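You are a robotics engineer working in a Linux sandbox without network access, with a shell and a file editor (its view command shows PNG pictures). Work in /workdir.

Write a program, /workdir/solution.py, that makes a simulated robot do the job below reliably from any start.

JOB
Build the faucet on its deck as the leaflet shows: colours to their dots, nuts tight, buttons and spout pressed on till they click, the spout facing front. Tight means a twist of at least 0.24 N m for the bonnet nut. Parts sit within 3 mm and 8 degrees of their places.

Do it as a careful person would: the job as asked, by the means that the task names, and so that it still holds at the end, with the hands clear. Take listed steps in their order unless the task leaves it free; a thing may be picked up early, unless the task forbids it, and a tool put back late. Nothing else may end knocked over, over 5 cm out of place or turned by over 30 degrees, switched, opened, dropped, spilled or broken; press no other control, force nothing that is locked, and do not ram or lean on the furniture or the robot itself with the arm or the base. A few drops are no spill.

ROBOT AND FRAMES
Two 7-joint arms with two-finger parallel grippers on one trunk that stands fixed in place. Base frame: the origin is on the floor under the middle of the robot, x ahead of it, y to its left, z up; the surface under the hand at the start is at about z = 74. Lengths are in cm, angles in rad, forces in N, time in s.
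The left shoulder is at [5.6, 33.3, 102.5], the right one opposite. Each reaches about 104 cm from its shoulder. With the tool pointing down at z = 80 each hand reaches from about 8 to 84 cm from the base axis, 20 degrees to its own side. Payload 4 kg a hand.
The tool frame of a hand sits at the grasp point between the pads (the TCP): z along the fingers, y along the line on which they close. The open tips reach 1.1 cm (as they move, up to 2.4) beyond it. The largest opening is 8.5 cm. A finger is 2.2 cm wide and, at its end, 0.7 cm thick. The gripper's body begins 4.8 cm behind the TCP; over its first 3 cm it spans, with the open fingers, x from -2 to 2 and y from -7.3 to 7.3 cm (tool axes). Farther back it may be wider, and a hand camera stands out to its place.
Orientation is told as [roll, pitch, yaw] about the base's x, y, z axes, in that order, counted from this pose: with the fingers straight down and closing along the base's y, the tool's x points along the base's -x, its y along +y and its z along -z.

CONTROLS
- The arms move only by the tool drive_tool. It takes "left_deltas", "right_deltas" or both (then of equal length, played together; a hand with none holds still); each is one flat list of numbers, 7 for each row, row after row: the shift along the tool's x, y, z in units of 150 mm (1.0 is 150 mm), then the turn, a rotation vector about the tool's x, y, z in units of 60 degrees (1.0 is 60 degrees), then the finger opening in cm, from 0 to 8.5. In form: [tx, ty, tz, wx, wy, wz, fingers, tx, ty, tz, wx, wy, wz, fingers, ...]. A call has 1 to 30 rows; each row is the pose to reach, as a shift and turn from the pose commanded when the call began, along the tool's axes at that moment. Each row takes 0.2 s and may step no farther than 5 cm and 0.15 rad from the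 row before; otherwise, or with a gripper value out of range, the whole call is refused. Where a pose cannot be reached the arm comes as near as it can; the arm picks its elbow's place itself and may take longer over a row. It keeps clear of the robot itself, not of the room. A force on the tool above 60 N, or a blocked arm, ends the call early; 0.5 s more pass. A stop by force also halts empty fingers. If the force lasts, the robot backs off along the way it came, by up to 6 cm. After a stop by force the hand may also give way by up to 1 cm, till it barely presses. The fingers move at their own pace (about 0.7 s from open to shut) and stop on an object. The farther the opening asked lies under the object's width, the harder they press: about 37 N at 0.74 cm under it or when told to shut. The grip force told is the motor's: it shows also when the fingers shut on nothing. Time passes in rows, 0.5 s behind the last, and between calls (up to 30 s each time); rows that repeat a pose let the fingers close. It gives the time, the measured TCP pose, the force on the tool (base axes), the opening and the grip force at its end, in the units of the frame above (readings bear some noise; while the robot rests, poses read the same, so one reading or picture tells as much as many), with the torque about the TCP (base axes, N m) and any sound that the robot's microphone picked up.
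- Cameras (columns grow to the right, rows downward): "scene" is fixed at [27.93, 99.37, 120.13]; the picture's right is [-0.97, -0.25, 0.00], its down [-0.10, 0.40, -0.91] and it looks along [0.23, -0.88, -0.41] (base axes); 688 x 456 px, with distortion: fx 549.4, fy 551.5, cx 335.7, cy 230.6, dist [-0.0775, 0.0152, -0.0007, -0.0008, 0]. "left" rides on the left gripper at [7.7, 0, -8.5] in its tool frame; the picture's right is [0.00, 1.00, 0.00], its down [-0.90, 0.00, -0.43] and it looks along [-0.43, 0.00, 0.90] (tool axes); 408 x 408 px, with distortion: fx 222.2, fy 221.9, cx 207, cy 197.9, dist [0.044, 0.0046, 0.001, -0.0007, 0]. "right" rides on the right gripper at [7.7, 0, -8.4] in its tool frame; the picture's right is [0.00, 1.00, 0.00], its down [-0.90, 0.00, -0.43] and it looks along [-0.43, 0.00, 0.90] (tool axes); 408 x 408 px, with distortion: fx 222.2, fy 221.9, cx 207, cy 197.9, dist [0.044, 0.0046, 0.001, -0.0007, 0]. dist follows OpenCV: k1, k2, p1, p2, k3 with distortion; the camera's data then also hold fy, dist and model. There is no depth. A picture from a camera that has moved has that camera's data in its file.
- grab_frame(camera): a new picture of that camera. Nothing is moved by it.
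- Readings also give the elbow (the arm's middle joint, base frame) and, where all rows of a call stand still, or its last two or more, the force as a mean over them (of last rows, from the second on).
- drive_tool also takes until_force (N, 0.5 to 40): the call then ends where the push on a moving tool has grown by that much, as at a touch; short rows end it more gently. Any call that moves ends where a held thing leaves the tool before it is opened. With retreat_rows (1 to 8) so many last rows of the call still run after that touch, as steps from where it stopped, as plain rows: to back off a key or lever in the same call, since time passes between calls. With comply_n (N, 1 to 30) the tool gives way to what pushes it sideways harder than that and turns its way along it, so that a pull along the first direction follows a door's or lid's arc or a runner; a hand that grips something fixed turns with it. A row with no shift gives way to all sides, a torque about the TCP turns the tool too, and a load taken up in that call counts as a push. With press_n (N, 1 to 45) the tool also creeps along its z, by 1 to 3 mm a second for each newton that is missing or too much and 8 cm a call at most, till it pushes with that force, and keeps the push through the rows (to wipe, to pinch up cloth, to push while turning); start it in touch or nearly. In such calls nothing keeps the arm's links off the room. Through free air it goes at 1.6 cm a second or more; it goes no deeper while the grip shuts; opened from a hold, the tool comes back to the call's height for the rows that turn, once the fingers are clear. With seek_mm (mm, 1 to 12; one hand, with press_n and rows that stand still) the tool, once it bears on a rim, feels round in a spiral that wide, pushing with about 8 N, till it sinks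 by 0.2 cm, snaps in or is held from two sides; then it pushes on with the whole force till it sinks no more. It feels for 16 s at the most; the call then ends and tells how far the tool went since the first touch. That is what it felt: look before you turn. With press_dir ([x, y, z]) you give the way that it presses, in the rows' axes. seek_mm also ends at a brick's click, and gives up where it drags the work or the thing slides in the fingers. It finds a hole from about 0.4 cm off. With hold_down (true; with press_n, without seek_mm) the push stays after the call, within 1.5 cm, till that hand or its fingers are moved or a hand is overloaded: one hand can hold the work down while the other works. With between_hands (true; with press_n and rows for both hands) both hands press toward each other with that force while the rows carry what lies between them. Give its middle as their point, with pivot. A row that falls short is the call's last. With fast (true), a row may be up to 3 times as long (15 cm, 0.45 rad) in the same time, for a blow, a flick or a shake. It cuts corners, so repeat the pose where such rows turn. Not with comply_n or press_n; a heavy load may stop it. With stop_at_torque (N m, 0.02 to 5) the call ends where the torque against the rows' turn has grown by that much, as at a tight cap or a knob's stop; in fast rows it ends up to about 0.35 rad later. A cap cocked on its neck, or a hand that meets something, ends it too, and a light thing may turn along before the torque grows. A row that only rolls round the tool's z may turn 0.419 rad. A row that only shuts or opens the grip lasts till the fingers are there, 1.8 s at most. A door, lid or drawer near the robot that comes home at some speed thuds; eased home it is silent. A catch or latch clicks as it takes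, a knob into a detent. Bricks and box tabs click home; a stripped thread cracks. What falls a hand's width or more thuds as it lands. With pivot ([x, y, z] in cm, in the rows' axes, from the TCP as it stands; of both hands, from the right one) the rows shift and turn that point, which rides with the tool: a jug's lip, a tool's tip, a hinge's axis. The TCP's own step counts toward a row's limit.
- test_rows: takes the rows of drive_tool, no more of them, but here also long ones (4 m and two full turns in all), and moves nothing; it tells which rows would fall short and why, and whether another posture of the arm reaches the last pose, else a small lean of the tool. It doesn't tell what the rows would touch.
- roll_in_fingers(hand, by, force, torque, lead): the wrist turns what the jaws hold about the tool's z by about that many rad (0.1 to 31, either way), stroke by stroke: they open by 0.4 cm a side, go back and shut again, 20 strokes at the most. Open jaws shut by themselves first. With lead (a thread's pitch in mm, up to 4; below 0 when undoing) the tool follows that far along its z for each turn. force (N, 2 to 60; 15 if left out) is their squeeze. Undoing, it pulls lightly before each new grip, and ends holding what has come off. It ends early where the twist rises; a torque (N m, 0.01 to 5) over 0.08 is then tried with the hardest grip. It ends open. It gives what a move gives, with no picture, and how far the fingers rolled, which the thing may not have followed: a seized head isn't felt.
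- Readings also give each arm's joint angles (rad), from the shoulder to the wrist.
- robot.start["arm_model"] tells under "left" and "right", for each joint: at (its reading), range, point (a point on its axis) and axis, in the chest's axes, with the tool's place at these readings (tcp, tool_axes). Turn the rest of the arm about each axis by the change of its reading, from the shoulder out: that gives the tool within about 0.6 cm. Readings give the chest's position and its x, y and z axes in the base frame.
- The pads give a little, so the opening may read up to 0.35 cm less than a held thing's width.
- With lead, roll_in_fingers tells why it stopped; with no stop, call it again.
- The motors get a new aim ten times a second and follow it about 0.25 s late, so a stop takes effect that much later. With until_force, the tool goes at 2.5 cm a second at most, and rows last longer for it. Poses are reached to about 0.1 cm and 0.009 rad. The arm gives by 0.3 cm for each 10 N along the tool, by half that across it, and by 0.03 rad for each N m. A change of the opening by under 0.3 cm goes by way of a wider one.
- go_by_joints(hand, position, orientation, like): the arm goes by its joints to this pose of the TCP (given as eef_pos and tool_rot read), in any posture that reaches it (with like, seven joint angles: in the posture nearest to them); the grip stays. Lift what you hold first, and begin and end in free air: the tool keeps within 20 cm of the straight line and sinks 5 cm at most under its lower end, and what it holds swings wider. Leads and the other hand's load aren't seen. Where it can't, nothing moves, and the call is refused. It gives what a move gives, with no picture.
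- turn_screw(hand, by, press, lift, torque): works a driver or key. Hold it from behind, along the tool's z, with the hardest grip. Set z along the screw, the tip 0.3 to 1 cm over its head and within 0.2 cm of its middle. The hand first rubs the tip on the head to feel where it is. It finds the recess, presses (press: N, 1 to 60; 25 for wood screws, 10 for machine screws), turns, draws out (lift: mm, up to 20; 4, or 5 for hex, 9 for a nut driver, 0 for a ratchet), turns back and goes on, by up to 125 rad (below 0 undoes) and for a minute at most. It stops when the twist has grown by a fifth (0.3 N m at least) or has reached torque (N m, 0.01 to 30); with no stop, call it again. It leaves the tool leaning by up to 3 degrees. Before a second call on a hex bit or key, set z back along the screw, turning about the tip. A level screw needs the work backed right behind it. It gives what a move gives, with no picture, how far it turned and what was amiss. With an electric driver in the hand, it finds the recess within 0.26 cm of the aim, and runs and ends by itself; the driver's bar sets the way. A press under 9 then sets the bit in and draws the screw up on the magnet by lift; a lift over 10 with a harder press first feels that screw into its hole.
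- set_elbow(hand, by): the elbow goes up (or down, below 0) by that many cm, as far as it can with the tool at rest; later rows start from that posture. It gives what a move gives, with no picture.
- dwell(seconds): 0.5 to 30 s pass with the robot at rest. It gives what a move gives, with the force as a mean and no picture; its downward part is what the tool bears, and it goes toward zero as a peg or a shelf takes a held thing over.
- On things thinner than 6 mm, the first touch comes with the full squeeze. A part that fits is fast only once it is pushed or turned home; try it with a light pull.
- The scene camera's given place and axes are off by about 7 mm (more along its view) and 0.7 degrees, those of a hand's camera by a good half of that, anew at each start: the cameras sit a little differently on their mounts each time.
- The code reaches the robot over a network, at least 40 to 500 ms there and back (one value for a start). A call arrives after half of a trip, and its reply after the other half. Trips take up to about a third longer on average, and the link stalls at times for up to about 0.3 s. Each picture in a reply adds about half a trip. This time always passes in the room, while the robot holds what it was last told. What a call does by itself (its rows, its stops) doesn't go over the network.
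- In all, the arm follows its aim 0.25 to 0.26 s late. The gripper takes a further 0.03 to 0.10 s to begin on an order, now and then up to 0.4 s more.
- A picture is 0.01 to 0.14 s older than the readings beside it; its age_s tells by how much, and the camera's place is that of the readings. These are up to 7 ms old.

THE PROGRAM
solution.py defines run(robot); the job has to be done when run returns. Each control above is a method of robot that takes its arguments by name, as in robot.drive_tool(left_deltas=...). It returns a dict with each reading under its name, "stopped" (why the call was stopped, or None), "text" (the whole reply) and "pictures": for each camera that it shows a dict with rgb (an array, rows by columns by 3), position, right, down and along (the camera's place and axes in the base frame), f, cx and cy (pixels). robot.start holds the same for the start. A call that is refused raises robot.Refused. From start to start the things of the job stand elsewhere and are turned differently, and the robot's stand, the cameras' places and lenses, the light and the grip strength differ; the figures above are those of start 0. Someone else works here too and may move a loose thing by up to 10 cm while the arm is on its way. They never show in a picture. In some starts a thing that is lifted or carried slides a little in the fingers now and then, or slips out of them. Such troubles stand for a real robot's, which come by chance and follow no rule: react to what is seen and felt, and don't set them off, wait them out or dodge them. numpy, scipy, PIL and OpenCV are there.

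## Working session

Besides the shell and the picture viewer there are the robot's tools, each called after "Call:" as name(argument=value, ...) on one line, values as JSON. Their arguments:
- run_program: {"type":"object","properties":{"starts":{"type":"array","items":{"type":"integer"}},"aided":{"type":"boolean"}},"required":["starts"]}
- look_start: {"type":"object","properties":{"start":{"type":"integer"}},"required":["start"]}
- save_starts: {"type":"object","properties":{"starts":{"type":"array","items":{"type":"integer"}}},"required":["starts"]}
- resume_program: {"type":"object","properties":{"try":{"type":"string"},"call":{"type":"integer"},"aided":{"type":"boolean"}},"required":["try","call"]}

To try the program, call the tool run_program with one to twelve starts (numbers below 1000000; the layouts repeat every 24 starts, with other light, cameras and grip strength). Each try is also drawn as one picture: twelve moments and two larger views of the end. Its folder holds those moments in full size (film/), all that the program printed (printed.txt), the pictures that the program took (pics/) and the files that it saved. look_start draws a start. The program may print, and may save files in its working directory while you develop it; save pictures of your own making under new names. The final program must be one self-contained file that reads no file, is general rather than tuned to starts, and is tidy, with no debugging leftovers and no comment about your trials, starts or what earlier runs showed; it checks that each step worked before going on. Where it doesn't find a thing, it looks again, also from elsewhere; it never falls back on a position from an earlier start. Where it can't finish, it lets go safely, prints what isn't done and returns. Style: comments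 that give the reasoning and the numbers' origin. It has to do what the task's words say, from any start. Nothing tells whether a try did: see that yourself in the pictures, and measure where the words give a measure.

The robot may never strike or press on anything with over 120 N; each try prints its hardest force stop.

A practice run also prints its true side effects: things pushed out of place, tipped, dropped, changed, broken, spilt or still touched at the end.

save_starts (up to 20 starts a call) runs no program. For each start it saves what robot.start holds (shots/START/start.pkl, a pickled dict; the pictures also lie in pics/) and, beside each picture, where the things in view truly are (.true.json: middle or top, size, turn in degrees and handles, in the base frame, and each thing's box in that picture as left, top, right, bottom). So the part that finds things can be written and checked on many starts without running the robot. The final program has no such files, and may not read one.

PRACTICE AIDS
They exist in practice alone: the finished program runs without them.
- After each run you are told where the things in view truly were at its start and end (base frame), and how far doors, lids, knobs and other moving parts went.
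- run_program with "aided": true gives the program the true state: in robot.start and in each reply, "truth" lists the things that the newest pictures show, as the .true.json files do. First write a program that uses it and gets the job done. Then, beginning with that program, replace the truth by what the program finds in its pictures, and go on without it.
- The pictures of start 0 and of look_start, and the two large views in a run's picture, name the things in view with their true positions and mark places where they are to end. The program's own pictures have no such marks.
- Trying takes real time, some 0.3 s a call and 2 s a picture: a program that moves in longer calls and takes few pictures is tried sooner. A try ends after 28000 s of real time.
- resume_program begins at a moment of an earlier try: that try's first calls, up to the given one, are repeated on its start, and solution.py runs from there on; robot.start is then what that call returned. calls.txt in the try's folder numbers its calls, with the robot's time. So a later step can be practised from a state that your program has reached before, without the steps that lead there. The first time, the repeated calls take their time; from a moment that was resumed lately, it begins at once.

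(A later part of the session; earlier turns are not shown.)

```bash
cd /workdir && cat src/g_bench.py
```

```text
# ------------------------------------------------------------------------------- the bench

LOOKING_DOWN = 0.445   # the tilt at which a hand's camera looks straight down
SURVEY_Z = TABLE + 37
# Three staggered rows of camera places, (x, tilt, ys): every spot shows in two pictures at least,
# though the fingers hide a wedge of each.
SURVEY = [(43, 0.1, range(-66, 58, 20)), (56, 0.35, range(-56, 50, 20)), (73, LOOKING_DOWN, range(-66, 58, 20))]
LEAST_SCORE = 0.22   # colour times edge strength: a part scores over 0.3, a look-alike under 0.2
SURE_SCORE = 0.4     # with any attitude allowed, a look-alike can score nearly this


class Bench:
    """What is known of the bench, and the looking that keeps it up to date."""

    def __init__(self, robot):
        self.arms = [Arm(robot, hand) for hand in ("left", "right")]
        self.deck = self.leaflet = self.mat = None
        self.fixtures = []    # columns of the racks and holders
        self.pedestals = []   # where the gaskets lay at first
        self.peg = None       # and where the spout stood
        self.loose, self.mounted = [], []
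        self.mirages = []     # where the jaws closed on nothing

    # ---- the room

    def room(self, without=None, site=None):
        """The obstacles; but for one loose part, and for what stands on one site of the deck."""
        if self.mat is None:
            return Room([], HOLDER_TOP + SPOUT.height)
        columns = [(self.deck.outline(), DECK_TOP)] + self.fixtures
        columns += [(circle(self.deck.at(0, y, 0), 1.4), top)
                    for y, top in ((VALVE_Y, VALVE_TOP), (0, POST_TOP), (-VALVE_Y, VALVE_TOP)) if y != site]
        columns += [(circle(pos, 1.5), RACK_TOP + 0.8) for pos in self.pedestals
                    if without is None or apart(pos, without.pos) > 1.5]
        for thing in self.loose + self.mounted:
            if thing is not without and (site is None or self.site_under(thing) != site):
                columns += thing.columns()
        foot, yaw = self.leaflet
        for z in np.arange(0, LEAFLET_HEIGHT, 0.5):
            columns.append((rectangle(foot, yaw, (z * LEAFLET_LEAN, 18), LEAFLET_HALF), TABLE + z + 0.5))
        return Room(columns)

    def site_under(self, thing):
        return next((y for y in SITES if apart(thing.pos, self.deck.at(0, y, 0)) < 1.5), None)

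    def room_round(self, thing):
        """The obstacles to gripping a loose part."""
        return self.room(without=thing, site=self.site_under(thing))

    def engage(self, arm):
        """Clear the way for one arm."""
        for other in self.arms:
            if other is not arm:
                other.park(self.room())

    def picture(self, arm, eye, bearing=0.0, tilt=LOOKING_DOWN):
        """A picture from eye, or from as near to it as the arm gets."""
        pose, room = Pose(np.zeros(3), bearing, tilt), self.room()
        pose = pose.shifted(eye - pose.axes @ arm.camera.mount_pos)
        while arm.stretch(pose) > STRETCH - 2:
            pose = pose.shifted(-heading(arm.outward(pose.pos)))
        self.engage(arm)
        with suppress(Trouble):
            arm.travel(pose, room, opening=0)
            low = max(pose.pos[2], room.lowest(pose, gripper_points(0), 2.0) + 1.5)
            if low < arm.aim.pos[2] - 2:
                arm.lower(low, 4, 0.5)
        return arm.look()

    def look_round(self, pos, height):
        """Four pictures from round a place; the fingers hide the near side of each, so they lie toward the robot."""
        return [self.picture(self.nearer_arm(pos), np.r_[pos[:2] + height * np.array(offset), TABLE + height])
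                for offset in ((-0.26, -0.26), (0.07, -0.26), (0.07, 0.26), (-0.26, 0.26))]

    def nearer_arm(self, pos):
        return min(self.arms, key=lambda arm: apart(arm.shoulder, pos))

    # ---- the first look

    def explore(self):
        for arm in self.arms:
            arm.take_posture(arm.rest)
        views = self.survey()
        for arm in self.arms:
            arm.camera.mat = mat_colour([view.rgb for view in views if view.camera is arm.camera])
        for view in views:
            view.refresh()
        self.deck = find_deck(views)
        if self.deck is None:
            views += self.survey(shift=(-6, -8))
            self.deck = find_deck(views)
        if self.deck is None:
            raise GiveUp("the deck was not found")
        # With the cameras as they come, all is known to a cm, which is enough to go near the deck.
        plan = Plan(views, *BENCH)
        holders = [(outline.min(0) + outline.max(0)) / 2 for outline in blocks(plan)]
        holders.sort(key=lambda pos: -apart(pos, self.deck.pos))
        spout_views = self.spot_spout(holders[:4], -5) or self.spot_spout(holders, 1)
        if not spout_views:
            raise GiveUp("the spout was not found")
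        self.chart(plan)
        self.calibrate(views)
        for view in spout_views:
            view.refresh()
        self.loose = [measure(spout_views, self.loose[0], 1.0)[0]]
        self.peg = self.loose[0].pos
        self.chart(plan)
        if not self.take_stock(plan):
            self.take_stock(Plan(views + self.survey(shift=(-6, -8)), *BENCH))
        self.note_fixtures(plan)
        dev_chart(self, views)  # DEV

    def survey(self, shift=(0, 0)):
        return [self.picture(arm, np.array([x + shift[0], y + shift[1], SURVEY_Z]), 0.0, tilt)
                for arm in self.arms for row, (x, tilt, ys) in enumerate(SURVEY)
                for y in ys[::arm.side * (1 if row % 2 else -1)] if y * arm.side > 0]

    def calibrate(self, views):
        """Close pictures of the deck, from sides that tell a camera's shift from its turn."""
        for rise in (0, 3):
            for arm in self.arms:
                y, across = arm.side * 3, -arm.side * PI / 2
                for x, y, z, bearing, tilt in ((-7, y, 22, 0, LOOKING_DOWN), (2, y, 21, 0, 0),
                                               (0, -2, 22, across, 0.25), (0, 2, 21, -across * 0.7, 0.1)):
                    views = views + [self.picture(arm, self.deck.at(x, y, DECK_TOP + z + rise), bearing, tilt)]
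            misfit = calibrate(views, self.deck)
            note("calibration", misfit, self.deck, [arm.camera.error for arm in self.arms])  # DEV
            if misfit < 0.3:
                return
        raise GiveUp("the cameras could not be calibrated on the deck")

    def spot_spout(self, holders, ahead):
        """Find the spout on one of some blocks.  Its arch shows well only from the side.  Returns the pictures."""
        for middle in holders:
            views = [self.picture(self.nearer_arm(middle), np.r_[middle[:2] + (ahead, y), SURVEY_Z]) for y in (-9, 9)]
            score, spout = find_spout(views, middle, 5.4)
            note("spout", middle, score, spout and (spout.pos, spout.yaw, spout.axes[:, 2]))  # DEV
            if score > 0.12:   # chrome mirrors the mat, so even the spout scores low
                self.loose.append(spout)
                return views
        return []

    def chart(self, plan):
        self.mat, self.leaflet = mat_outline(plan), find_leaflet(plan.views, self.deck)

    def open_ground(self, plan):
        """Where a part can stand: on the mat, 2 cm within its edge, but not under the deck or the leaflet."""
        mat = cv2.erode(plan.covered(self.mat).astype(np.uint8), np.ones((21, 21), np.uint8), borderValue=0) > 0
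        return mat & ~plan.covered(self.deck.outline()) & ~plan.covered(rectangle(*self.leaflet, (0, 18), LEAFLET_HALF))

    def take_stock(self, plan):
        """Find the parts of the kit; the best matches claim their places first.  Returns whether all are there."""
        ground, wanted, offers = self.open_ground(plan), {}, []
        for kind, colour, count in KIT:
            wanted[kind, colour] = count
            offers += candidates(plan, kind, colour, RACK_TOP if kind is GASKET else TABLE, ground, count + 6)
        self.loose = [thing for thing in self.loose if thing.kind is SPOUT]
        for score, thing in sorted(offers, key=lambda offer: -offer[0]):
            clash = any(apart(thing.pos, other.pos) < 0.8 * (thing.kind.radius + other.kind.radius)
                        for other in self.loose if other.kind is not SPOUT)
            if score > LEAST_SCORE and wanted[thing.kind, thing.colour] and not clash:
                wanted[thing.kind, thing.colour] -= 1
                self.loose.append(thing)
                note("stock", thing.name, round(score, 2), thing.pos, round(thing.yaw, 2))  # DEV
            elif score > 0.15:  # DEV
                note("  rejected", thing.name, round(score, 2), thing.pos)  # DEV
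        note("missing", [(k.name, c, n) for (k, c), n in wanted.items() if n])  # DEV
        return not any(wanted.values())

    def note_fixtures(self, plan):
        self.pedestals = [thing.pos for thing in self.loose if thing.kind is GASKET]
        self.fixtures = [(circle(self.peg, 0.6), PEG_TOP)]
        for outline in blocks(plan):
            middle = outline.mean(0)
            if any(apart(middle, pos) < 7 for pos in self.pedestals):
                self.fixtures.append((outline, TABLE + 0.6))   # the board under the gaskets
            elif all(apart(middle, thing.pos) > 1.5 for thing in self.loose if thing.kind is not SPOUT):
                self.fixtures.append((outline, TABLE + 2.4))   # a holder, with its pegs

    # ---- finding a part again

    def standing_near(self, views, thing, floor, span):
        """Upright parts of one sort within span of a thing, other than those known to be elsewhere: (score, part)."""
        plan = Plan(views, np.maximum(thing.pos[:2] - span - 4, BENCH[0]), np.minimum(thing.pos[:2] + span + 4, BENCH[1] + 4))
        ground = self.open_ground(plan) & (np.hypot(plan.x - thing.pos[0], plan.y - thing.pos[1]) < span)
        return [(score, found) for score, found in candidates(plan, thing.kind, thing.colour, floor, ground, 5)
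                if all(apart(found.pos, other.pos) > 2 for other in self.loose if other is not thing)]

    def sight(self, view, thing):
        """Measure a part anew in one close picture: where it was, else within the 10 cm that it may have been moved."""
        def by_colours(span):
            offers = self.standing_near([view], thing, thing.pos[2], span) if thing.upright and thing.kind.zones else []
            score, found = max(offers, key=lambda offer: offer[0], default=(0, None))
            note("sight", thing.name, span, round(score, 2), found and found.pos - thing.pos)  # DEV
            return found if score > LEAST_SCORE else None

        found = by_colours(2.5) or by_edges(view, thing) or by_colours(12)
        if found is None:
            raise Trouble(f"the {thing.name} is not where it was", thing)
        if thing.kind is not SPOUT:   # it is seen end-on here, so its place cannot be bettered
            thing.pos, thing.axes = found.pos, found.axes

    def likeliest(self, views, part, span):
        """The likeliest way for a part to lie within span of its last place: (score, part)."""
        def credit(thing):
            grey_on_grey = thing.tint == "grey" and depth_inside(self.deck.outline(), thing.middle) > -1
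            known = any(np.linalg.norm(thing.middle - other.middle) < 1 for other in self.loose + self.mounted
                        if other.kind is thing.kind or other in self.loose)
            return ((0 if known else 1) * (0.75 if grey_on_grey else 1) * (0.9 if thing.lean > 2.3 else 1)
                    * 0.7 ** sum(np.linalg.norm(thing.middle - place) < 1 for place in self.mirages))

        room, plan = self.room(), Plan(views, *BENCH)
        near = plan.covered(self.mat) & (np.hypot(plan.x - part.middle[0], plan.y - part.middle[1]) < span)
        places = np.c_[plan.x[near], plan.y[near]]
        places = np.c_[places, room.tops(places, 0)]
        sites = [self.deck.at(0, y, DECK_TOP - 1.8 if y == HOLE_Y else DECK_TOP) for y in SITES]
        sites += self.pedestals if part.kind is GASKET else []
        offers = find_fallen(views, part, room, places[places[:, 2] < DECK_TOP + 0.6],
                             [site for site in sites if apart(site, part.middle) < span + 2], credit)
        if part.kind.zones:
            offers += [(score * credit(found), found) for score, found in self.standing_near(views, part, TABLE, span + 1)]
        note("likeliest", part.name, span, [(round(s, 2), t.middle, round(t.lean, 2)) for s, t in sorted(offers, key=lambda o: -o[0])[:4]])  # DEV
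        return max(offers, key=lambda offer: offer[0], default=(0.0, part))

    def search(self, part):
        """Find a part that has gone astray: round its last place first, then over the whole bench, twice."""
        if part.kind is SPOUT and apart(part.pos, self.peg) < 3 and self.spot_spout([self.peg, *circle(self.peg, 7, 4)], -5):
            self.peg = self.loose[-1].pos
            return self.loose[-1]
        views = self.look_round(part.middle, 27)
        score, found = self.likeliest(views, part, 12)
        for enough, shift in ((SURE_SCORE, (0, 0)), (LEAST_SCORE, (-6, -8))):
            if score < enough:
                views += self.survey(shift)
                score, found = self.likeliest(views, part, 160)
        if score < LEAST_SCORE / 2:
            raise GiveUp(f"the {part.name} was not found")
        self.loose.append(found)   # so that the close look keeps clear of it
        views = self.look_round(found.middle, 16 + found.middle[2] - TABLE)
        self.loose.remove(found)
        self.loose.append(self.likeliest(views, found, 2)[1])
        dev_found(self.loose[-1])  # DEV
        return self.loose[-1]
```

```bash
cd /workdir && cat src/a_head.py src/b_shapes.py
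```

```text
"""Builds the kitchen faucet of the leaflet on its deck.

The hand cameras survey the bench and are calibrated on the deck.  Each part is then
found by its colours, measured by fitting its outline to close pictures, gripped with
the hand and the lean that reach it, set in by feel and looked at once more.

Lengths are in cm, angles in rad, forces in N.  The sizes of the parts, the deck and the
gripper were measured in calibrated camera pictures, to about half a millimetre.
"""
import itertools
from contextlib import suppress
from dataclasses import dataclass, replace

import cv2
import numpy as np
from scipy.optimize import least_squares
from scipy.spatial.transform import Rotation

PI = np.pi
EX, EY, UP = np.eye(3)
TABLE = 74.0
BENCH = np.array([[26.0, -78.0], [98.0, 70.0]])   # corners of the stretch that the arms can work

# The deck, from the foot of its middle post: x to the back, y to the left; heights over the floor.
DECK_TOP = TABLE + 3.4
VALVE_TOP = DECK_TOP + 2.95
POST_TOP = DECK_TOP + 6.0
VALVE_Y, DOT_X, HOLE_Y = 10.2, -4.2, -18.8
SITES = (VALVE_Y, 0, -VALVE_Y, HOLE_Y)
DECK_MIDDLE_Y, DECK_HALF = -4.0, (5.5, 18.5)

# The leaflet's stand: half its width, its height, and how far it leans back per cm of height.
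LEAFLET_HALF, LEAFLET_HEIGHT, LEAFLET_LEAN = 20.5, 26.5, 0.54

# The spout: radius of its bend, and the height over its foot at which the bend begins.
BEND, BEND_Z = 4.5, 8.6


class Trouble(Exception):
    """A step went wrong in a way that another attempt may mend."""

    def __init__(self, message, astray=None):
        super().__init__(message)
        self.astray = astray   # a part that has to be looked for, at its last known place


class GiveUp(Exception):
    """The job cannot be carried on."""


def unit(v):
    v = np.asarray(v, float)
    return v / np.maximum(np.linalg.norm(v, axis=-1, keepdims=True), 1e-9)


def turn(rotvec):
    return Rotation.from_rotvec(rotvec).as_matrix()


def heading(angle):
    return np.array([np.cos(angle), np.sin(angle), 0.0])


def circle(centre, radius, count=16):
    return centre + radius * np.array([heading(2 * PI * k / count) for k in range(count)])


def wrap(angle, period=2 * PI):
    return (angle + period / 2) % period - period / 2


def apart(a, b):
    """Distance seen from above."""
    return float(np.hypot(a[0] - b[0], a[1] - b[1]))


def ramp(x, zero, one):
    return np.clip((x - zero) / (one - zero), 0, 1).astype(np.float32)


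# ---------------------------------------------------------------------------------- shapes

class Lathe:
    """A round body about its own z, with the edges that a camera sees on it.

    outer and bore are lists of (radius, height); rings are the corners that show as edges.
    """

    def __init__(self, outer, bore=((0, 0), (0, 1)), rings=(), at=(0, 0, 0), axis=UP):
        self.outer, self.bore, self.rings = np.array(outer, float), np.array(bore, float), rings
        self.at = np.array(at, float)
        self.axes = Rotation.align_vectors([axis], [UP])[0].as_matrix()

    def inside(self, points):
        q = (points - self.at) @ self.axes
        rho, z = np.hypot(q[..., 0], q[..., 1]), q[..., 2]
        bore = np.interp(z, self.bore[:, 1], self.bore[:, 0])
        skin = 0.035   # so that a point on the surface does not hide itself
        return ((z > self.outer[0, 1] + skin) & (z < self.outer[-1, 1] - skin)
                & (rho < np.interp(z, self.outer[:, 1], self.outer[:, 0]) - skin)
                & ((bore == 0) | (rho > bore + skin)))

    def edges(self, eye):
        """Points and directions of the rings and of the flanks' outline, six to the cm."""
        eye = (eye - self.at) @ self.axes
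        points, along = [np.zeros((0, 3))], [np.zeros((0, 3))]
        for r, z in self.rings:
            a = np.linspace(0, 2 * PI, 4 * int(max(5, 9 * r)), endpoint=False)
            points.append(np.c_[r * np.cos(a), r * np.sin(a), np.full(len(a), z)])
            along.append(np.c_[-np.sin(a), np.cos(a), 0 * a])
        facing, off = np.arctan2(eye[1], eye[0]), max(np.hypot(eye[0], eye[1]), 1e-6)
        for (r0, z0), (r1, z1) in zip(self.outer, self.outer[1:]):
            grazing = (r0 + (r1 - r0) / max(z1 - z0, 1e-6) * (eye[2] - z0)) / off
            if z1 - z0 < 0.5 or abs(grazing) > 0.9:
                continue
            for a in (facing + np.arccos(grazing), facing - np.arccos(grazing)):
                foot, top = r0 * heading(a) + z0 * UP, r1 * heading(a) + z1 * UP
                n = max(1, int(6 * np.linalg.norm(np.cross(top - foot, unit(eye - foot)))))
                points.append(foot + (np.arange(n)[:, None] + 0.5) / n * (top - foot))
                along.append(np.tile(unit(top - foot), (n, 1)))
        return np.vstack(points) @ self.axes.T + self.at, np.vstack(along) @ self.axes.T

    def surface(self, scale=1.0):
        """Points on the outer surface, for the room that the body takes."""
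        return np.vstack([circle(z * UP, scale * r, 12) for r, z in self.outer]) @ self.axes.T + self.at


def seen_edges(shape, eye):
    """The edges of a shape (a list of lathes) that it does not hide from the eye itself."""
    points, along = (np.vstack(x) for x in zip(*(piece.edges(eye) for piece in shape)))
    steps = np.linspace(0.35, 3.3, 40)[:, None] ** 2
    sight = points[:, None] + unit(eye - points)[:, None] * steps
    hidden = np.any([piece.inside(sight).any(1) for piece in shape], 0)
    return points[~hidden], along[~hidden]


def flat(*radii):
    return [Lathe([(0, 0), (0, 0.01)], rings=[(r, 0) for r in radii])]


def spout_line(angles):
    """The middle of the spout's bend; its foot is at the origin and its outlet toward +x."""
    return np.c_[BEND * (1 - np.cos(angles)), 0 * angles, BEND_Z + BEND * np.sin(angles)]


def spout_shape():
    line = spout_line(np.linspace(0, PI, 11))
    bend = [Lathe([(0.9, -0.1), (0.9, np.linalg.norm(b - a) + 0.1)], at=a, axis=unit(b - a))
            for a, b in zip(line, line[1:])]
    return bend + [Lathe([(1.35, 0), (1.35, 3.7), (1.05, 4.7), (0.9, 4.7), (0.9, BEND_Z)],
                         rings=[(1.35, 0), (1.05, 4.7)]),
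                   Lathe([(1.1, 6.2), (1.1, 7.7), (0.9, 7.7), (0.9, BEND_Z)],
                         rings=[(1.1, 6.2), (1.1, 7.7)], at=2 * BEND * EX)]


def handle_shape():
    arm = [(0.45, 1.0), (0.45, 2.3), (0.65, 2.45), (0.65, 2.75), (0.38, 3.0)]
    return [Lathe([(1.1, 0), (1.1, 2)], [(0.43, 0), (0.43, 2)], [(1.1, 0), (1.1, 2), (0.43, 2)])] + [
        Lathe(arm, rings=[(0.65, 2.6), (0.38, 3.0)], at=1.2 * UP, axis=heading(k * PI / 2)) for k in range(4)]


@dataclass(eq=False)
class Kind:
    """One sort of part.

    tint is its main colour class.  zones tell how it looks from above when it stands: (tint,
    height, inner radius, outer radius), where a tint with a leading "-" must be absent and
    "own" stands for the part's red or blue.  width is what the jaws close on, tip the height
    of their ends over the part's foot, and lean the most that the tool may lean when the part
    is set into its place.
    """
    name: str
    shape: list
    tint: str
    zones: list
    width: float
    tip: float
    lean: float

    def __post_init__(self):
        self.surface = np.vstack([piece.surface() for piece in self.shape])
        self.height = self.surface[:, 2].max()
        self.radius = np.hypot(*self.surface[:, :2].T).max()
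        self.middle = (self.surface.min(0) + self.surface.max(0)) / 2
        self.reach = np.linalg.norm(self.surface - self.middle, axis=1).max()
        foot = self.surface[self.surface[:, 2] < 0.15]
        self.topples = np.arctan2(np.hypot(*foot[:, :2].T).max(), self.middle[2])   # the lean at which it falls over


GASKET = Kind(
    "gasket", [Lathe([(2.6, 0), (2.6, 0.4)], [(1.5, 0), (1.5, 0.4)], [(2.6, 0), (2.6, 0.4), (1.5, 0.4)])],
    "dark", [("dark", 0.4, 1.7, 2.35), ("-dark", 0.4, 0, 1.0), ("-dark", 0.3, 3.1, 3.5)],
    width=5.2, tip=-0.25, lean=0.65)
CARTRIDGE = Kind(
    "cartridge", [Lathe([(0.95, 0.1), (0.95, 2.1), (1.28, 2.1), (1.28, 2.5), (0.72, 2.5), (0.72, 3.7), (0.38, 3.7),
                         (0.38, 7.1)], rings=[(0.95, 0.1), (1.28, 2.1), (1.28, 2.5), (0.36, 7.07)])],
    "own", [("own", 2.4, 0.6, 1.1), ("warm", 6.4, 0, 0.2), ("-own", 2.3, 2.0, 2.5)],
    width=0.8, tip=4.6, lean=0.65)
NUT = Kind(
    "bonnet nut", [Lathe([(1.8, 0), (1.8, 1.6)], [(1.45, 0), (1.45, 1.2), (0.8, 1.2), (0.8, 1.6)],
                         [(1.78, 0), (1.8, 1.57), (0.8, 1.6), (1.45, 0)])],
    "warm", [("warm", 1.6, 1.0, 1.6), ("-warm", 0.8, 2.5, 2.9), ("-pale", 1.6, 0, 0.5)],
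    width=3.55, tip=0.3, lean=0.36)
COVER = Kind(
    "valve cover", [Lathe([(2.6, 0), (2.6, 1.2), (2.35, 1.6), (2.2, 4.2), (0.55, 4.7)],
                          [(2.05, 0), (2.05, 4.0), (0.55, 4.0), (0.55, 4.7)], [(2.6, 0), (2.2, 4.2), (0.55, 4.7)])],
    "grey", [("grey", 4.45, 0.8, 1.9), ("mat", 2.3, 3.6, 4.1), ("-dark", 4.45, 0.8, 1.9)],
    width=4.55, tip=2.0, lean=0.65)
HANDLE = Kind(
    "cross handle", handle_shape(),
    "grey", [("grey", 2.0, 0.5, 1.0), ("cross", 1.3, 1.5, 2.8), ("mat", 1.0, 3.6, 4.0)],
    width=3.3, tip=0.3, lean=0.36)
BUTTON = Kind(
    "index button", [Lathe([(0.93, 0), (0.93, 1.1), (0.5, 1.33)], [(0.43, 0), (0.43, 0.9), (0, 0.9)],
                           [(0.92, 0.03), (0.93, 1.08), (0.43, 0)])],
    "own", [("own", 1.0, 0, 0.65), ("-own", 0.7, 1.45, 1.9), ("-warm", 5.2, 0, 0.3)],
    width=1.88, tip=0.25, lean=0.36)
BUSH = Kind(
    "swivel bush", [Lathe([(1.39, 0), (1.39, 2)], [(0.95, 0), (0.95, 2)], [(1.39, 0), (1.39, 2), (0.98, 2)])],
    "grey", [("white", 2.0, 1.0, 1.3), ("-white", 2.0, 0, 0.5), ("mat", 1.0, 2.1, 2.7)],
    width=2.75, tip=0.4, lean=0.65)
FLANGE = Kind(
    "spout flange", [Lathe([(2.6, 0), (2.6, 0.85), (2.1, 1.4)], [(1.5, 0), (1.5, 1.4)],
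                           [(2.6, 0), (2.6, 0.85), (2.1, 1.4), (1.5, 1.4)])],
    "grey", [("grey", 1.25, 1.65, 2.35), ("mat", 0.7, 0, 0.8), ("mat", 0.5, 3.1, 3.6)],
    width=5.18, tip=0.17, lean=0.36)
SPOUT = Kind("spout", spout_shape(), "grey", [], width=1.8, tip=7.9, lean=0.36)
COLLAR = Kind(
    "sprayer collar", [Lathe([(1.35, 0), (1.35, 1.8), (2.1, 1.8), (2.1, 3)], [(0.95, 0), (0.95, 2.6), (1.2, 3)],
                             [(1.35, 0), (2.1, 1.8), (2.1, 3), (0.95, 2.6)])],
    "dark", [("-mat", 3.0, 1.2, 1.9), ("dark", 2.8, 0.8, 1.9), ("mat", 2.3, 2.8, 3.3)],
    width=4.15, tip=1.95, lean=0.36)
SPRAYER = Kind(
    "side sprayer", [Lathe([(0.85, 0), (0.85, 2.2), (1.28, 2.2), (1.4, 8.5), (1.5, 8.6), (1.75, 9.3), (1.75, 10.3),
                            (1.4, 10.8)], rings=[(0.85, 0), (1.28, 2.2), (1.5, 8.6), (1.75, 9.3), (1.75, 10.3)])],
    "grey", [("grey", 10.6, 0, 1.2), ("dark", 10.0, 1.3, 1.6), ("-black", 10.8, 0, 0.5), ("-dark", 9.7, 2.4, 2.9)],
    width=3.45, tip=8.2, lean=0.65)
REVERSIBLE = (GASKET, BUSH)   # the same either way up
SNAPS = (BUTTON, SPOUT)       # pressed on till they click

# The parts that lie about on the bench: (kind, colour, how many).
KIT = [(GASKET, None, 3), (CARTRIDGE, "red", 1), (CARTRIDGE, "blue", 1), (NUT, None, 2), (COVER, None, 2),
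       (HANDLE, None, 2), (BUTTON, "red", 1), (BUTTON, "blue", 1), (BUSH, None, 1), (FLANGE, None, 1),
       (COLLAR, None, 1), (SPRAYER, None, 1)]
RACK_TOP = TABLE + 1.4    # the gaskets lie on pedestals
HOLDER_TOP = TABLE + 1.1  # the spout stands on a peg in a wooden block
PEG_TOP = HOLDER_TOP + 3.5


@dataclass(eq=False)
class Thing:
    """A part and where it is: the middle of its foot and its axes."""
    kind: Kind
    colour: str
    pos: np.ndarray
    axes: np.ndarray

    @property
    def name(self):
        return f"{self.colour} {self.kind.name}" if self.colour else self.kind.name

    @property
    def tint(self):
        return self.colour or self.kind.tint

    @property
    def yaw(self):
        return np.arctan2(self.axes[1, 0], self.axes[0, 0])

    @property
    def middle(self):
        return self.pos + self.axes @ self.kind.middle

    @property
    def lean(self):
        return np.arccos(np.clip(self.axes[2, 2], -1, 1))

    @property
    def upright(self):
        return self.lean < 0.12

    def turned(self, rotvec, pivot):
        return replace(self, pos=pivot + turn(rotvec) @ (self.pos - pivot), axes=turn(rotvec) @ self.axes)

    def surface(self):
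        return self.kind.surface @ self.axes.T + self.pos

    def columns(self):
        """The room that it takes, as (outline, top) for each of its pieces."""
        clouds = [piece.surface() @ self.axes.T + self.pos for piece in self.kind.shape]
        return [(cloud, cloud[:, 2].max()) for cloud in clouds]

    def within(self, pos, axes):
        """The same part, told in the frame with that origin and those axes."""
        return replace(self, pos=(self.pos - pos) @ axes, axes=axes.T @ self.axes)

    def carried(self, pos, axes):
        """The reverse of within."""
        return replace(self, pos=pos + axes @ self.pos, axes=axes @ self.axes)
```

```bash
cd /workdir && cat src/c_view.py src/d_find2.py
```

```text
# -------------------------------------------------------------------------------- pictures

def tip_reach(opening):
    """How far the finger ends lie beyond the TCP: 1.1 open, 2.4 shut, on links 5.7 long."""
    return np.sqrt(5.715 ** 2 - (opening / 2 - 0.55) ** 2) - 3.28


def mat_colour(images):
    """Log colour of the green mat, the white balance for all of one camera's pictures."""
    logs = np.vstack([log_colour(rgb)[:200:3, ::3].reshape(-1, 3) for rgb in images])
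    green = logs[(logs[:, 0] < -0.02) & (logs[:, 1] < 0.02) & (logs[:, 2] > 3.5)]
    if len(green) < 500:
        raise GiveUp("the bench is not in view")
    return np.median(green, 0)


def log_colour(rgb):
    logs = np.log(cv2.GaussianBlur(np.asarray(rgb, np.float32), (0, 0), 0.6) + 8)
    return np.dstack([logs[..., 0] - logs[..., 1], logs[..., 2] - logs[..., 1], logs[..., 1]])


class Camera:
    """A hand camera: its nominal mount, the error of that mount, and the mat's colour in it."""

    def __init__(self, picture, tool_pos, tool_axes):
        axes = np.array([picture["right"], picture["down"], picture["along"]], float).T
        self.mount_pos = (np.array(picture["position"]) - tool_pos) @ tool_axes
        self.mount_axes = tool_axes.T @ Rotation.from_matrix(axes).as_matrix()
        self.error = np.zeros(6)   # shift and turn, in the camera's own axes
        self.mat = mat_colour([picture["rgb"]])


class View:
    """One picture of a hand camera, with the geometry and the colour classes read from it.

    Its place is taken from the tool's readings, so that what is seen and what is gripped share one frame.
    """

    def __init__(self, picture, camera, opening, tool_pos, tool_axes):
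        self.camera, self.opening, self.tool_pos, self.tool_axes = camera, opening, tool_pos, tool_axes
        self.rgb = np.asarray(picture["rgb"], np.uint8)
        self.brightness = float(np.median(np.sqrt(self.rgb[:200:2, ::2] + 6.0)))
        self.size = np.array(self.rgb.shape[1::-1])
        self.focal = np.array([picture["f"], picture.get("fy", picture["f"])], float)
        self.centre = np.array([picture["cx"], picture["cy"]], float)
        self.dist = np.array(picture.get("dist", np.zeros(5)), float)
        self.refresh()

    def refresh(self):
        """Take over the camera's present calibration."""
        camera, axes = self.camera, self.tool_axes @ self.camera.mount_axes
        self.eye = self.tool_pos + self.tool_axes @ camera.mount_pos + axes @ camera.error[:3]
        self.axes = axes @ turn(camera.error[3:])
        self._tints = None

    def pixels(self, points):
        return self.project(*np.moveaxis(np.asarray(points, float), -1, 0))

    def project(self, *place):
        """The pixels of points given as x, y and z apart, so that a grid needs no array of its points."""
        x, y, depth = (sum((place[k] - float(self.eye[k])) * float(axis[k]) for k in range(3)) for axis in self.axes.T)
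        x, y = (np.clip(q / np.maximum(depth, 1e-3), -2, 2) for q in (x, y))
        (k1, k2, p1, p2), (fx, fy), (cx, cy) = self.dist[:4].tolist(), self.focal.tolist(), self.centre.tolist()
        rr = x * x + y * y
        grow = 1 + rr * (k1 + k2 * rr) + 2 * (p1 * y + p2 * x)
        return np.stack([(x * grow + p2 * rr) * fx + cx, (y * grow + p1 * rr) * fy + cy], -1)

    def rays(self, pixels):
        lens = np.array([[self.focal[0], 0, self.centre[0]], [0, self.focal[1], self.centre[1]], [0, 0, 1]])
        q = cv2.undistortPoints(np.array(pixels, float).reshape(-1, 1, 2), lens, self.dist).reshape(-1, 2)
        return np.c_[q, np.ones(len(q))] @ self.axes.T

    def on_level(self, pixels, z):
        rays = self.rays(pixels)
        return self.eye + rays * ((z - self.eye[2]) / np.minimum(rays[:, 2], -0.05))[:, None]

    def behind_gripper(self, points, margin):
        """Whether the sight of each point crosses the fingers, their links or the palm."""
        eye = (self.eye - self.tool_pos) @ self.tool_axes
        sight = (points - self.tool_pos) @ self.tool_axes - eye
        half, tip = self.opening / 2, tip_reach(self.opening)
        hidden = np.zeros(len(points), bool)
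        for x in (2.0, 1.12, 0.4, -0.4, -1.12, -2.0):
            t = (x - eye[0]) / np.minimum(sight[:, 0], -1e-6)
            y, z = np.abs(eye[1] + t * sight[:, 1]), eye[2] + t * sight[:, 2]
            back = tip - z
            gap = np.interp(z, [-7.3, tip - 4.4], [0.6, half]) - margin
            flank = half + 1.5 + 1.3 * np.maximum(back - 3.2, 0) + margin
            begins = -margin if abs(x) < 2 else 3.7 - margin
            hidden |= (t < 1) & (((back > begins) & (y > gap) & (y < flank)) | (z < margin - 4.8))
        return hidden

    def shows(self, points, margin=0.1):
        uv = self.pixels(points)
        return (uv > 3).all(-1) & (uv < self.size - 4).all(-1) & ~self.behind_gripper(points, margin)

    @property
    def tints(self):
        """Soft maps (0 to 255) of the colour classes, and of where the gripper leaves the view free.

        Against the mat, in logs of red/green and blue/green: grey lies at (0.17, 0.11),
        red at (0.95, 0), blue at (-0.1, 0.55), wood at (0.39, -0.26), brass at (0.37, -0.52).
        """
        if self._tints is None:
            a, b, level = np.moveaxis(log_colour(self.rgb) - self.camera.mat.astype(np.float32), -1, 0)
            cols, rows = np.meshgrid(np.arange(1.5, self.size[0], 4), np.arange(1.5, self.size[1], 4))
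            far = self.eye + 100 * self.rays(np.c_[cols.ravel(), rows.ravel()])
            covered = self.behind_gripper(far, 0.3).reshape(cols.shape).astype(np.float32)
            free = (cv2.resize(covered, tuple(self.size)) < 0.25).astype(np.float32)
            mat = ramp(np.hypot(a, b), 0.15, 0.09)
            # Shadows of the arms darken whole stretches, so brightness counts against the mat nearby.
            small = cv2.resize(np.dstack([mat * free * level, mat * free]), (34, 34), interpolation=cv2.INTER_AREA)
            small = cv2.resize(cv2.GaussianBlur(small, (0, 0), 2.5), tuple(self.size))
            level = level - small[..., 0] / (small[..., 1] + 0.02)
            red = ramp(a, 0.45, 0.62) * ramp(b, -0.35, -0.22)
            warm = ramp(b, -0.1, -0.2) * (1 - red)
            grey = ramp(np.hypot(a - 0.18, b - 0.11), 0.17, 0.11) * ramp(a + 0.6 * b, 0.09, 0.16)
            tints = dict(
                free=free, mat=mat, red=red, blue=ramp(b - a, 0.25, 0.4), warm=warm, grey=grey,
                wood=warm * ramp(b, -0.46, -0.38), pale=ramp(level, -0.5, -0.2) * warm,
                white=grey * ramp(level, 0.12, 0.3), paper=(1 - mat) * ramp(level, -0.2, 0.0),
                dark=ramp(np.hypot(a - 0.2, b - 0.1), 0.22, 0.15) * ramp(level, -0.1, -0.3),
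                black=ramp(level, -0.9, -1.25))
            self._tints = {name: (255 * tint).astype(np.uint8) for name, tint in tints.items()}
        return self._tints

    def sample(self, tint, uv):
        """A tint (0 to 1) at a table of pixels, and how far each is in free view."""
        value, free = (cv2.remap(self.tints[name], uv.astype(np.float32), None, cv2.INTER_LINEAR) / np.float32(255)
                       for name in (tint, "free"))
        return value * free, free

    def edge_strength(self, uv, normal):
        """0 to 1 for an edge across each normal; it saturates, so that glints do not outweigh the rest."""
        low = np.clip(uv.min((0, 1)).astype(int) - 4, 0, self.size - 8)
        high = np.clip(uv.max((0, 1)).astype(int) + 5, low + 8, self.size)
        image = np.sqrt(self.rgb[low[1]:high[1], low[0]:high[0]].astype(np.float32) + 6) / self.brightness
        image = cv2.GaussianBlur(cv2.resize(image, None, fx=2, fy=2, interpolation=cv2.INTER_CUBIC), (0, 0), 1.1)
        uv = 2 * (uv - low.astype(np.float32)) + 0.5
        gx, gy = (cv2.remap(cv2.Sobel(image, cv2.CV_32F, *order) / 4, uv, None, cv2.INTER_LINEAR)
                  for order in ((1, 0), (0, 1)))
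        nx, ny = normal[:, :1].astype(np.float32), normal[:, 1:].astype(np.float32)
        across, lengthwise = gx * nx + gy * ny, gy * nx - gx * ny
        g = np.sqrt(np.einsum("...c,...c", across, across)) - 0.7 * np.sqrt(np.einsum("...c,...c", lengthwise, lengthwise))
        g = np.maximum(g, 0)
        return g / (g + 0.08)


def slide(direction, span):
    """A freedom for fit: a shift by up to span."""
    return np.r_[direction, 0, 0, 0] * span


def spin(axis, span):
    """A freedom for fit: a turn by up to span."""
    return np.r_[0, 0, 0, axis] * span


def on_table(span):
    return [slide(EX, span), slide(EY, span)]


def search_rounds(count):
    """The rounds of a search over count freedoms: (moves as shares of their spans, span left for the next)."""
    if count > 4:   # a full grid would be too large
        moves = np.random.default_rng(0).normal(0, 0.5, (6, 400, count))
        return [(np.vstack([np.zeros(count), some]), 0.6) for some in moves]
    return [(np.array(list(itertools.product(np.linspace(-1, 1, 2 * n + 1), repeat=count))), 1.3 / n)
            for n in ((15, 12, 6, 4)[count - 1], 3, 3, 3)]


def edges_in_view(view, shape, pos, axes):
    """A shape's edge points that a picture shows, their pixels, and the edges' normals in the picture."""
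    points, along = seen_edges(shape, (view.eye - pos) @ axes)
    points, along = points @ axes.T + pos, along @ axes.T
    free = view.shows(points)
    uv = view.pixels(points[free])
    tangent = unit(view.pixels(points[free] + 0.01 * along[free]) - uv)
    return points[free], uv, np.c_[-tangent[:, 1], tangent[:, 0]]


def fit(views, shape, pos, axes, freedoms, pivot=None):
    """Move a shape within its freedoms till its edges lie on the pictures' edges.

    Returns place, axes and mean edge strength.
    """
    pos, freedoms = np.array(pos, float), np.array(freedoms, float)
    pivot = pos if pivot is None else pivot
    quality = 0.0
    for grid, shrink in search_rounds(len(freedoms)):
        total, count = np.zeros(len(grid)), 0
        for view in views:
            points, uv, normal = edges_in_view(view, shape, pos, axes)
            if len(points) < 8:
                continue
            flows = np.array([view.pixels(points + 0.1 * (f[:3] + np.cross(f[3:], points - pivot))) - uv
                              for f in freedoms]) / 0.1
            for k in range(0, len(grid), 700):
                moved = (uv + np.einsum("gf,fpc->gpc", grid[k:k + 700], flows)).astype(np.float32)
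                total[k:k + 700] += view.edge_strength(moved, normal).sum(1)
            count += len(points)
        if not count:
            break
        best = np.argmax(total - 1e-6 * (grid ** 2).sum(1))
        move, quality = grid[best] @ freedoms, total[best] / count
        pos, pivot = turn(move[3:]) @ (pos - pivot) + pivot + move[:3], pivot + move[:3]
        axes = turn(move[3:]) @ axes
        freedoms = freedoms * shrink
    return pos, axes, quality




# A part that has fallen may lie in any attitude, on anything.

def resting_tips(kind):
    """The angles from upright at which a part rests on level ground: the long sides of its profile's hull."""
    if kind in (HANDLE, SPOUT):
        return np.array([0, PI] if kind is HANDLE else [PI / 2])
    profile = np.vstack([kind.shape[0].outer, kind.shape[0].outer * [-1, 1]]).astype(np.float32)
    hull = cv2.convexHull(profile)[:, 0]
    sides = np.roll(hull, -1, 0) - hull
    return np.array([abs(np.arctan2(dz, dr)) for dr, dz in sides if dz >= 0 and np.hypot(dr, dz) > 0.8])


def attitudes(kind, tips):
    """A part's axes at some angles from upright, in all directions, about 0.26 rad apart."""
    spins = {HANDLE: np.arange(6) * PI / 12, SPOUT: [PI / 2, -PI / 2]}.get(kind, [0.0])
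    return [turn(way * UP) @ turn(tip * EY) @ turn(about * UP) for about in spins
            for tip in tips if tip < 1.6 or kind not in REVERSIBLE
            for way in np.linspace(0, 2 * PI, max(1, round(24 * np.sin(tip))), endpoint=False)]


def colour_share(views, thing, shifts):
    """How much of a part shows its colour, for each of some shifts of it."""
    body = np.vstack([piece.surface(0.8) for piece in thing.kind.shape])
    points = body[::len(body) // 25 + 1] @ thing.axes.T + thing.pos + shifts[:, None]
    total, seen = sum((np.array(view.sample(thing.tint, view.pixels(points))) for view in views),
                      np.zeros((2, *points.shape[:2]))).sum(2)
    return total / np.maximum(seen, points.shape[1])


def scan(views, thing, shifts):
    """The best of some shifts of a part, by its colour and its edges: (score, part)."""
    share = colour_share(views, thing, shifts)
    shifts, share = shifts[share > 0.3], share[share > 0.3]
    total, count = np.zeros(len(shifts)), 0
    for view in views if len(shifts) else []:
        points, _, normal = edges_in_view(view, thing.kind.shape, thing.pos + shifts.mean(0), thing.axes)
        few = slice(0, None, len(points) // 50 + 1)
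        if len(points) >= 8:
            moved = view.pixels(points[few] + (shifts - shifts.mean(0))[:, None]).astype(np.float32)
            total, count = total + view.edge_strength(moved, normal[few]).sum(1), count + moved.shape[1]
    if not count:
        return 0.0, thing
    score = np.sqrt(share) * total / count
    return score.max(), replace(thing, pos=thing.pos + shifts[np.argmax(score)])


def measure_fallen(views, thing, level, span=0.3):
    """Fit a fallen part, on level ground by its place and yaw, else in all its freedoms.  Returns (score, part)."""
    twist = min(2 * span / thing.kind.reach, 0.3)
    freedoms = on_table(span) + [spin(UP, twist)]
    if not level:
        freedoms += [slide(UP, 1.5 * span), spin(EX, twist), spin(EY, twist)]
    pos, axes, quality = fit(views, thing.kind.shape, thing.pos, thing.axes, freedoms, thing.middle)
    found = replace(thing, pos=pos, axes=axes)
    return quality * np.sqrt(colour_share(views, found, np.zeros((1, 3)))[0]), found


def coloured(views, part, spots):
    """Whether a part's colour shows round each of some spots on the ground."""
    rings = np.vstack([circle(z * UP, r, 6) for r, z in ((0.3, 0.8), (0.8 * min(part.kind.radius, 2.6), 0.6), (1.0, 2.0))])
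    total, seen = sum((np.array(view.sample(part.tint, view.pixels(spots[:, None] + rings))) for view in views),
                      np.zeros((2, len(spots), len(rings)))).sum(2)
    return total > 0.2 * np.maximum(seen, len(rings))


def resting_places(room, kind, spots, axes, overhang):
    """A part's middle over those spots where it would stay: it touches on every side of its middle."""
    cloud = (kind.surface[::len(kind.surface) // 90 + 1] - kind.middle) @ axes.T
    under, beside = (room.tops((spots[:, None] + cloud).reshape(-1, 3), margin).reshape(len(spots), -1) - cloud[:, 2]
                     for margin in (0, 0.5))
    z = under.max(1)
    stays = ((beside > z[:, None] - 0.3) @ (cloud @ circle(0 * UP, 1, 8).T > -overhang)).all(1)
    middles = np.c_[spots[:, :2], z][stays]
    # The room's columns stand higher than the round and sloping things in them.
    return np.vstack([middles, middles[~room.level(middles, kind.radius)] - 0.7 * UP])


def find_fallen(views, part, room, places, sites, credit):
    """How a part may lie, on one of the places or caught on one of the sites, as (score, part).

    credit(part) weighs what is found by how likely it is beforehand.
    """
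    kind, offers = part.kind, []

    def offer(near, axes, middles, rests):
        if len(near) > 1 and len(middles):
            score, thing = scan(near, replace(part, pos=-axes @ kind.middle, axes=axes), middles)
            offers.append((score * credit(thing) * (1.1 if rests else 1), thing, rests))

    leaning = np.arange(*{HANDLE: (1, 4), SPOUT: (5, 8)}.get(kind, (1, 12))) * PI / 12
    tiles = np.floor(places[:, :2] / 6)
    for tile in np.unique(tiles, axis=0):
        spots = places[(tiles == tile).all(1)]
        near = facing(views, spots.mean(0))
        spots = spots[coloured(near, part, spots)]
        uneven = spots[~room.level(spots, kind.reach)]
        for axes in attitudes(kind, resting_tips(kind)) if len(spots) else []:
            offer(near, axes, resting_places(room, kind, spots, axes, 1.3), True)
        for axes in attitudes(kind, leaning) if len(uneven) else []:
            offer(near, axes, resting_places(room, kind, uneven, axes, 0.3), False)
    caught = np.array(list(itertools.product(*2 * [np.arange(-1.2, 1.3, 0.3)], np.arange(0, 8.1, 0.5))))
    for site in sites:
        for axes in [part.axes] + ([] if kind is SPOUT else attitudes(kind, np.r_[0, leaning[:5]])):
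            offer(facing(views, site), axes, site + axes @ kind.middle + caught, False)
    found = []
    for _, thing, rests in sorted(offers, key=lambda o: -o[0])[:20]:
        on_level = rests and room.level(thing.middle[None], 0.5)[0]
        score, thing = measure_fallen(facing(views, thing.middle, 4), thing, on_level)
        found.append((score * credit(thing) * (1 if on_level else 0.92), thing))
    return found
```

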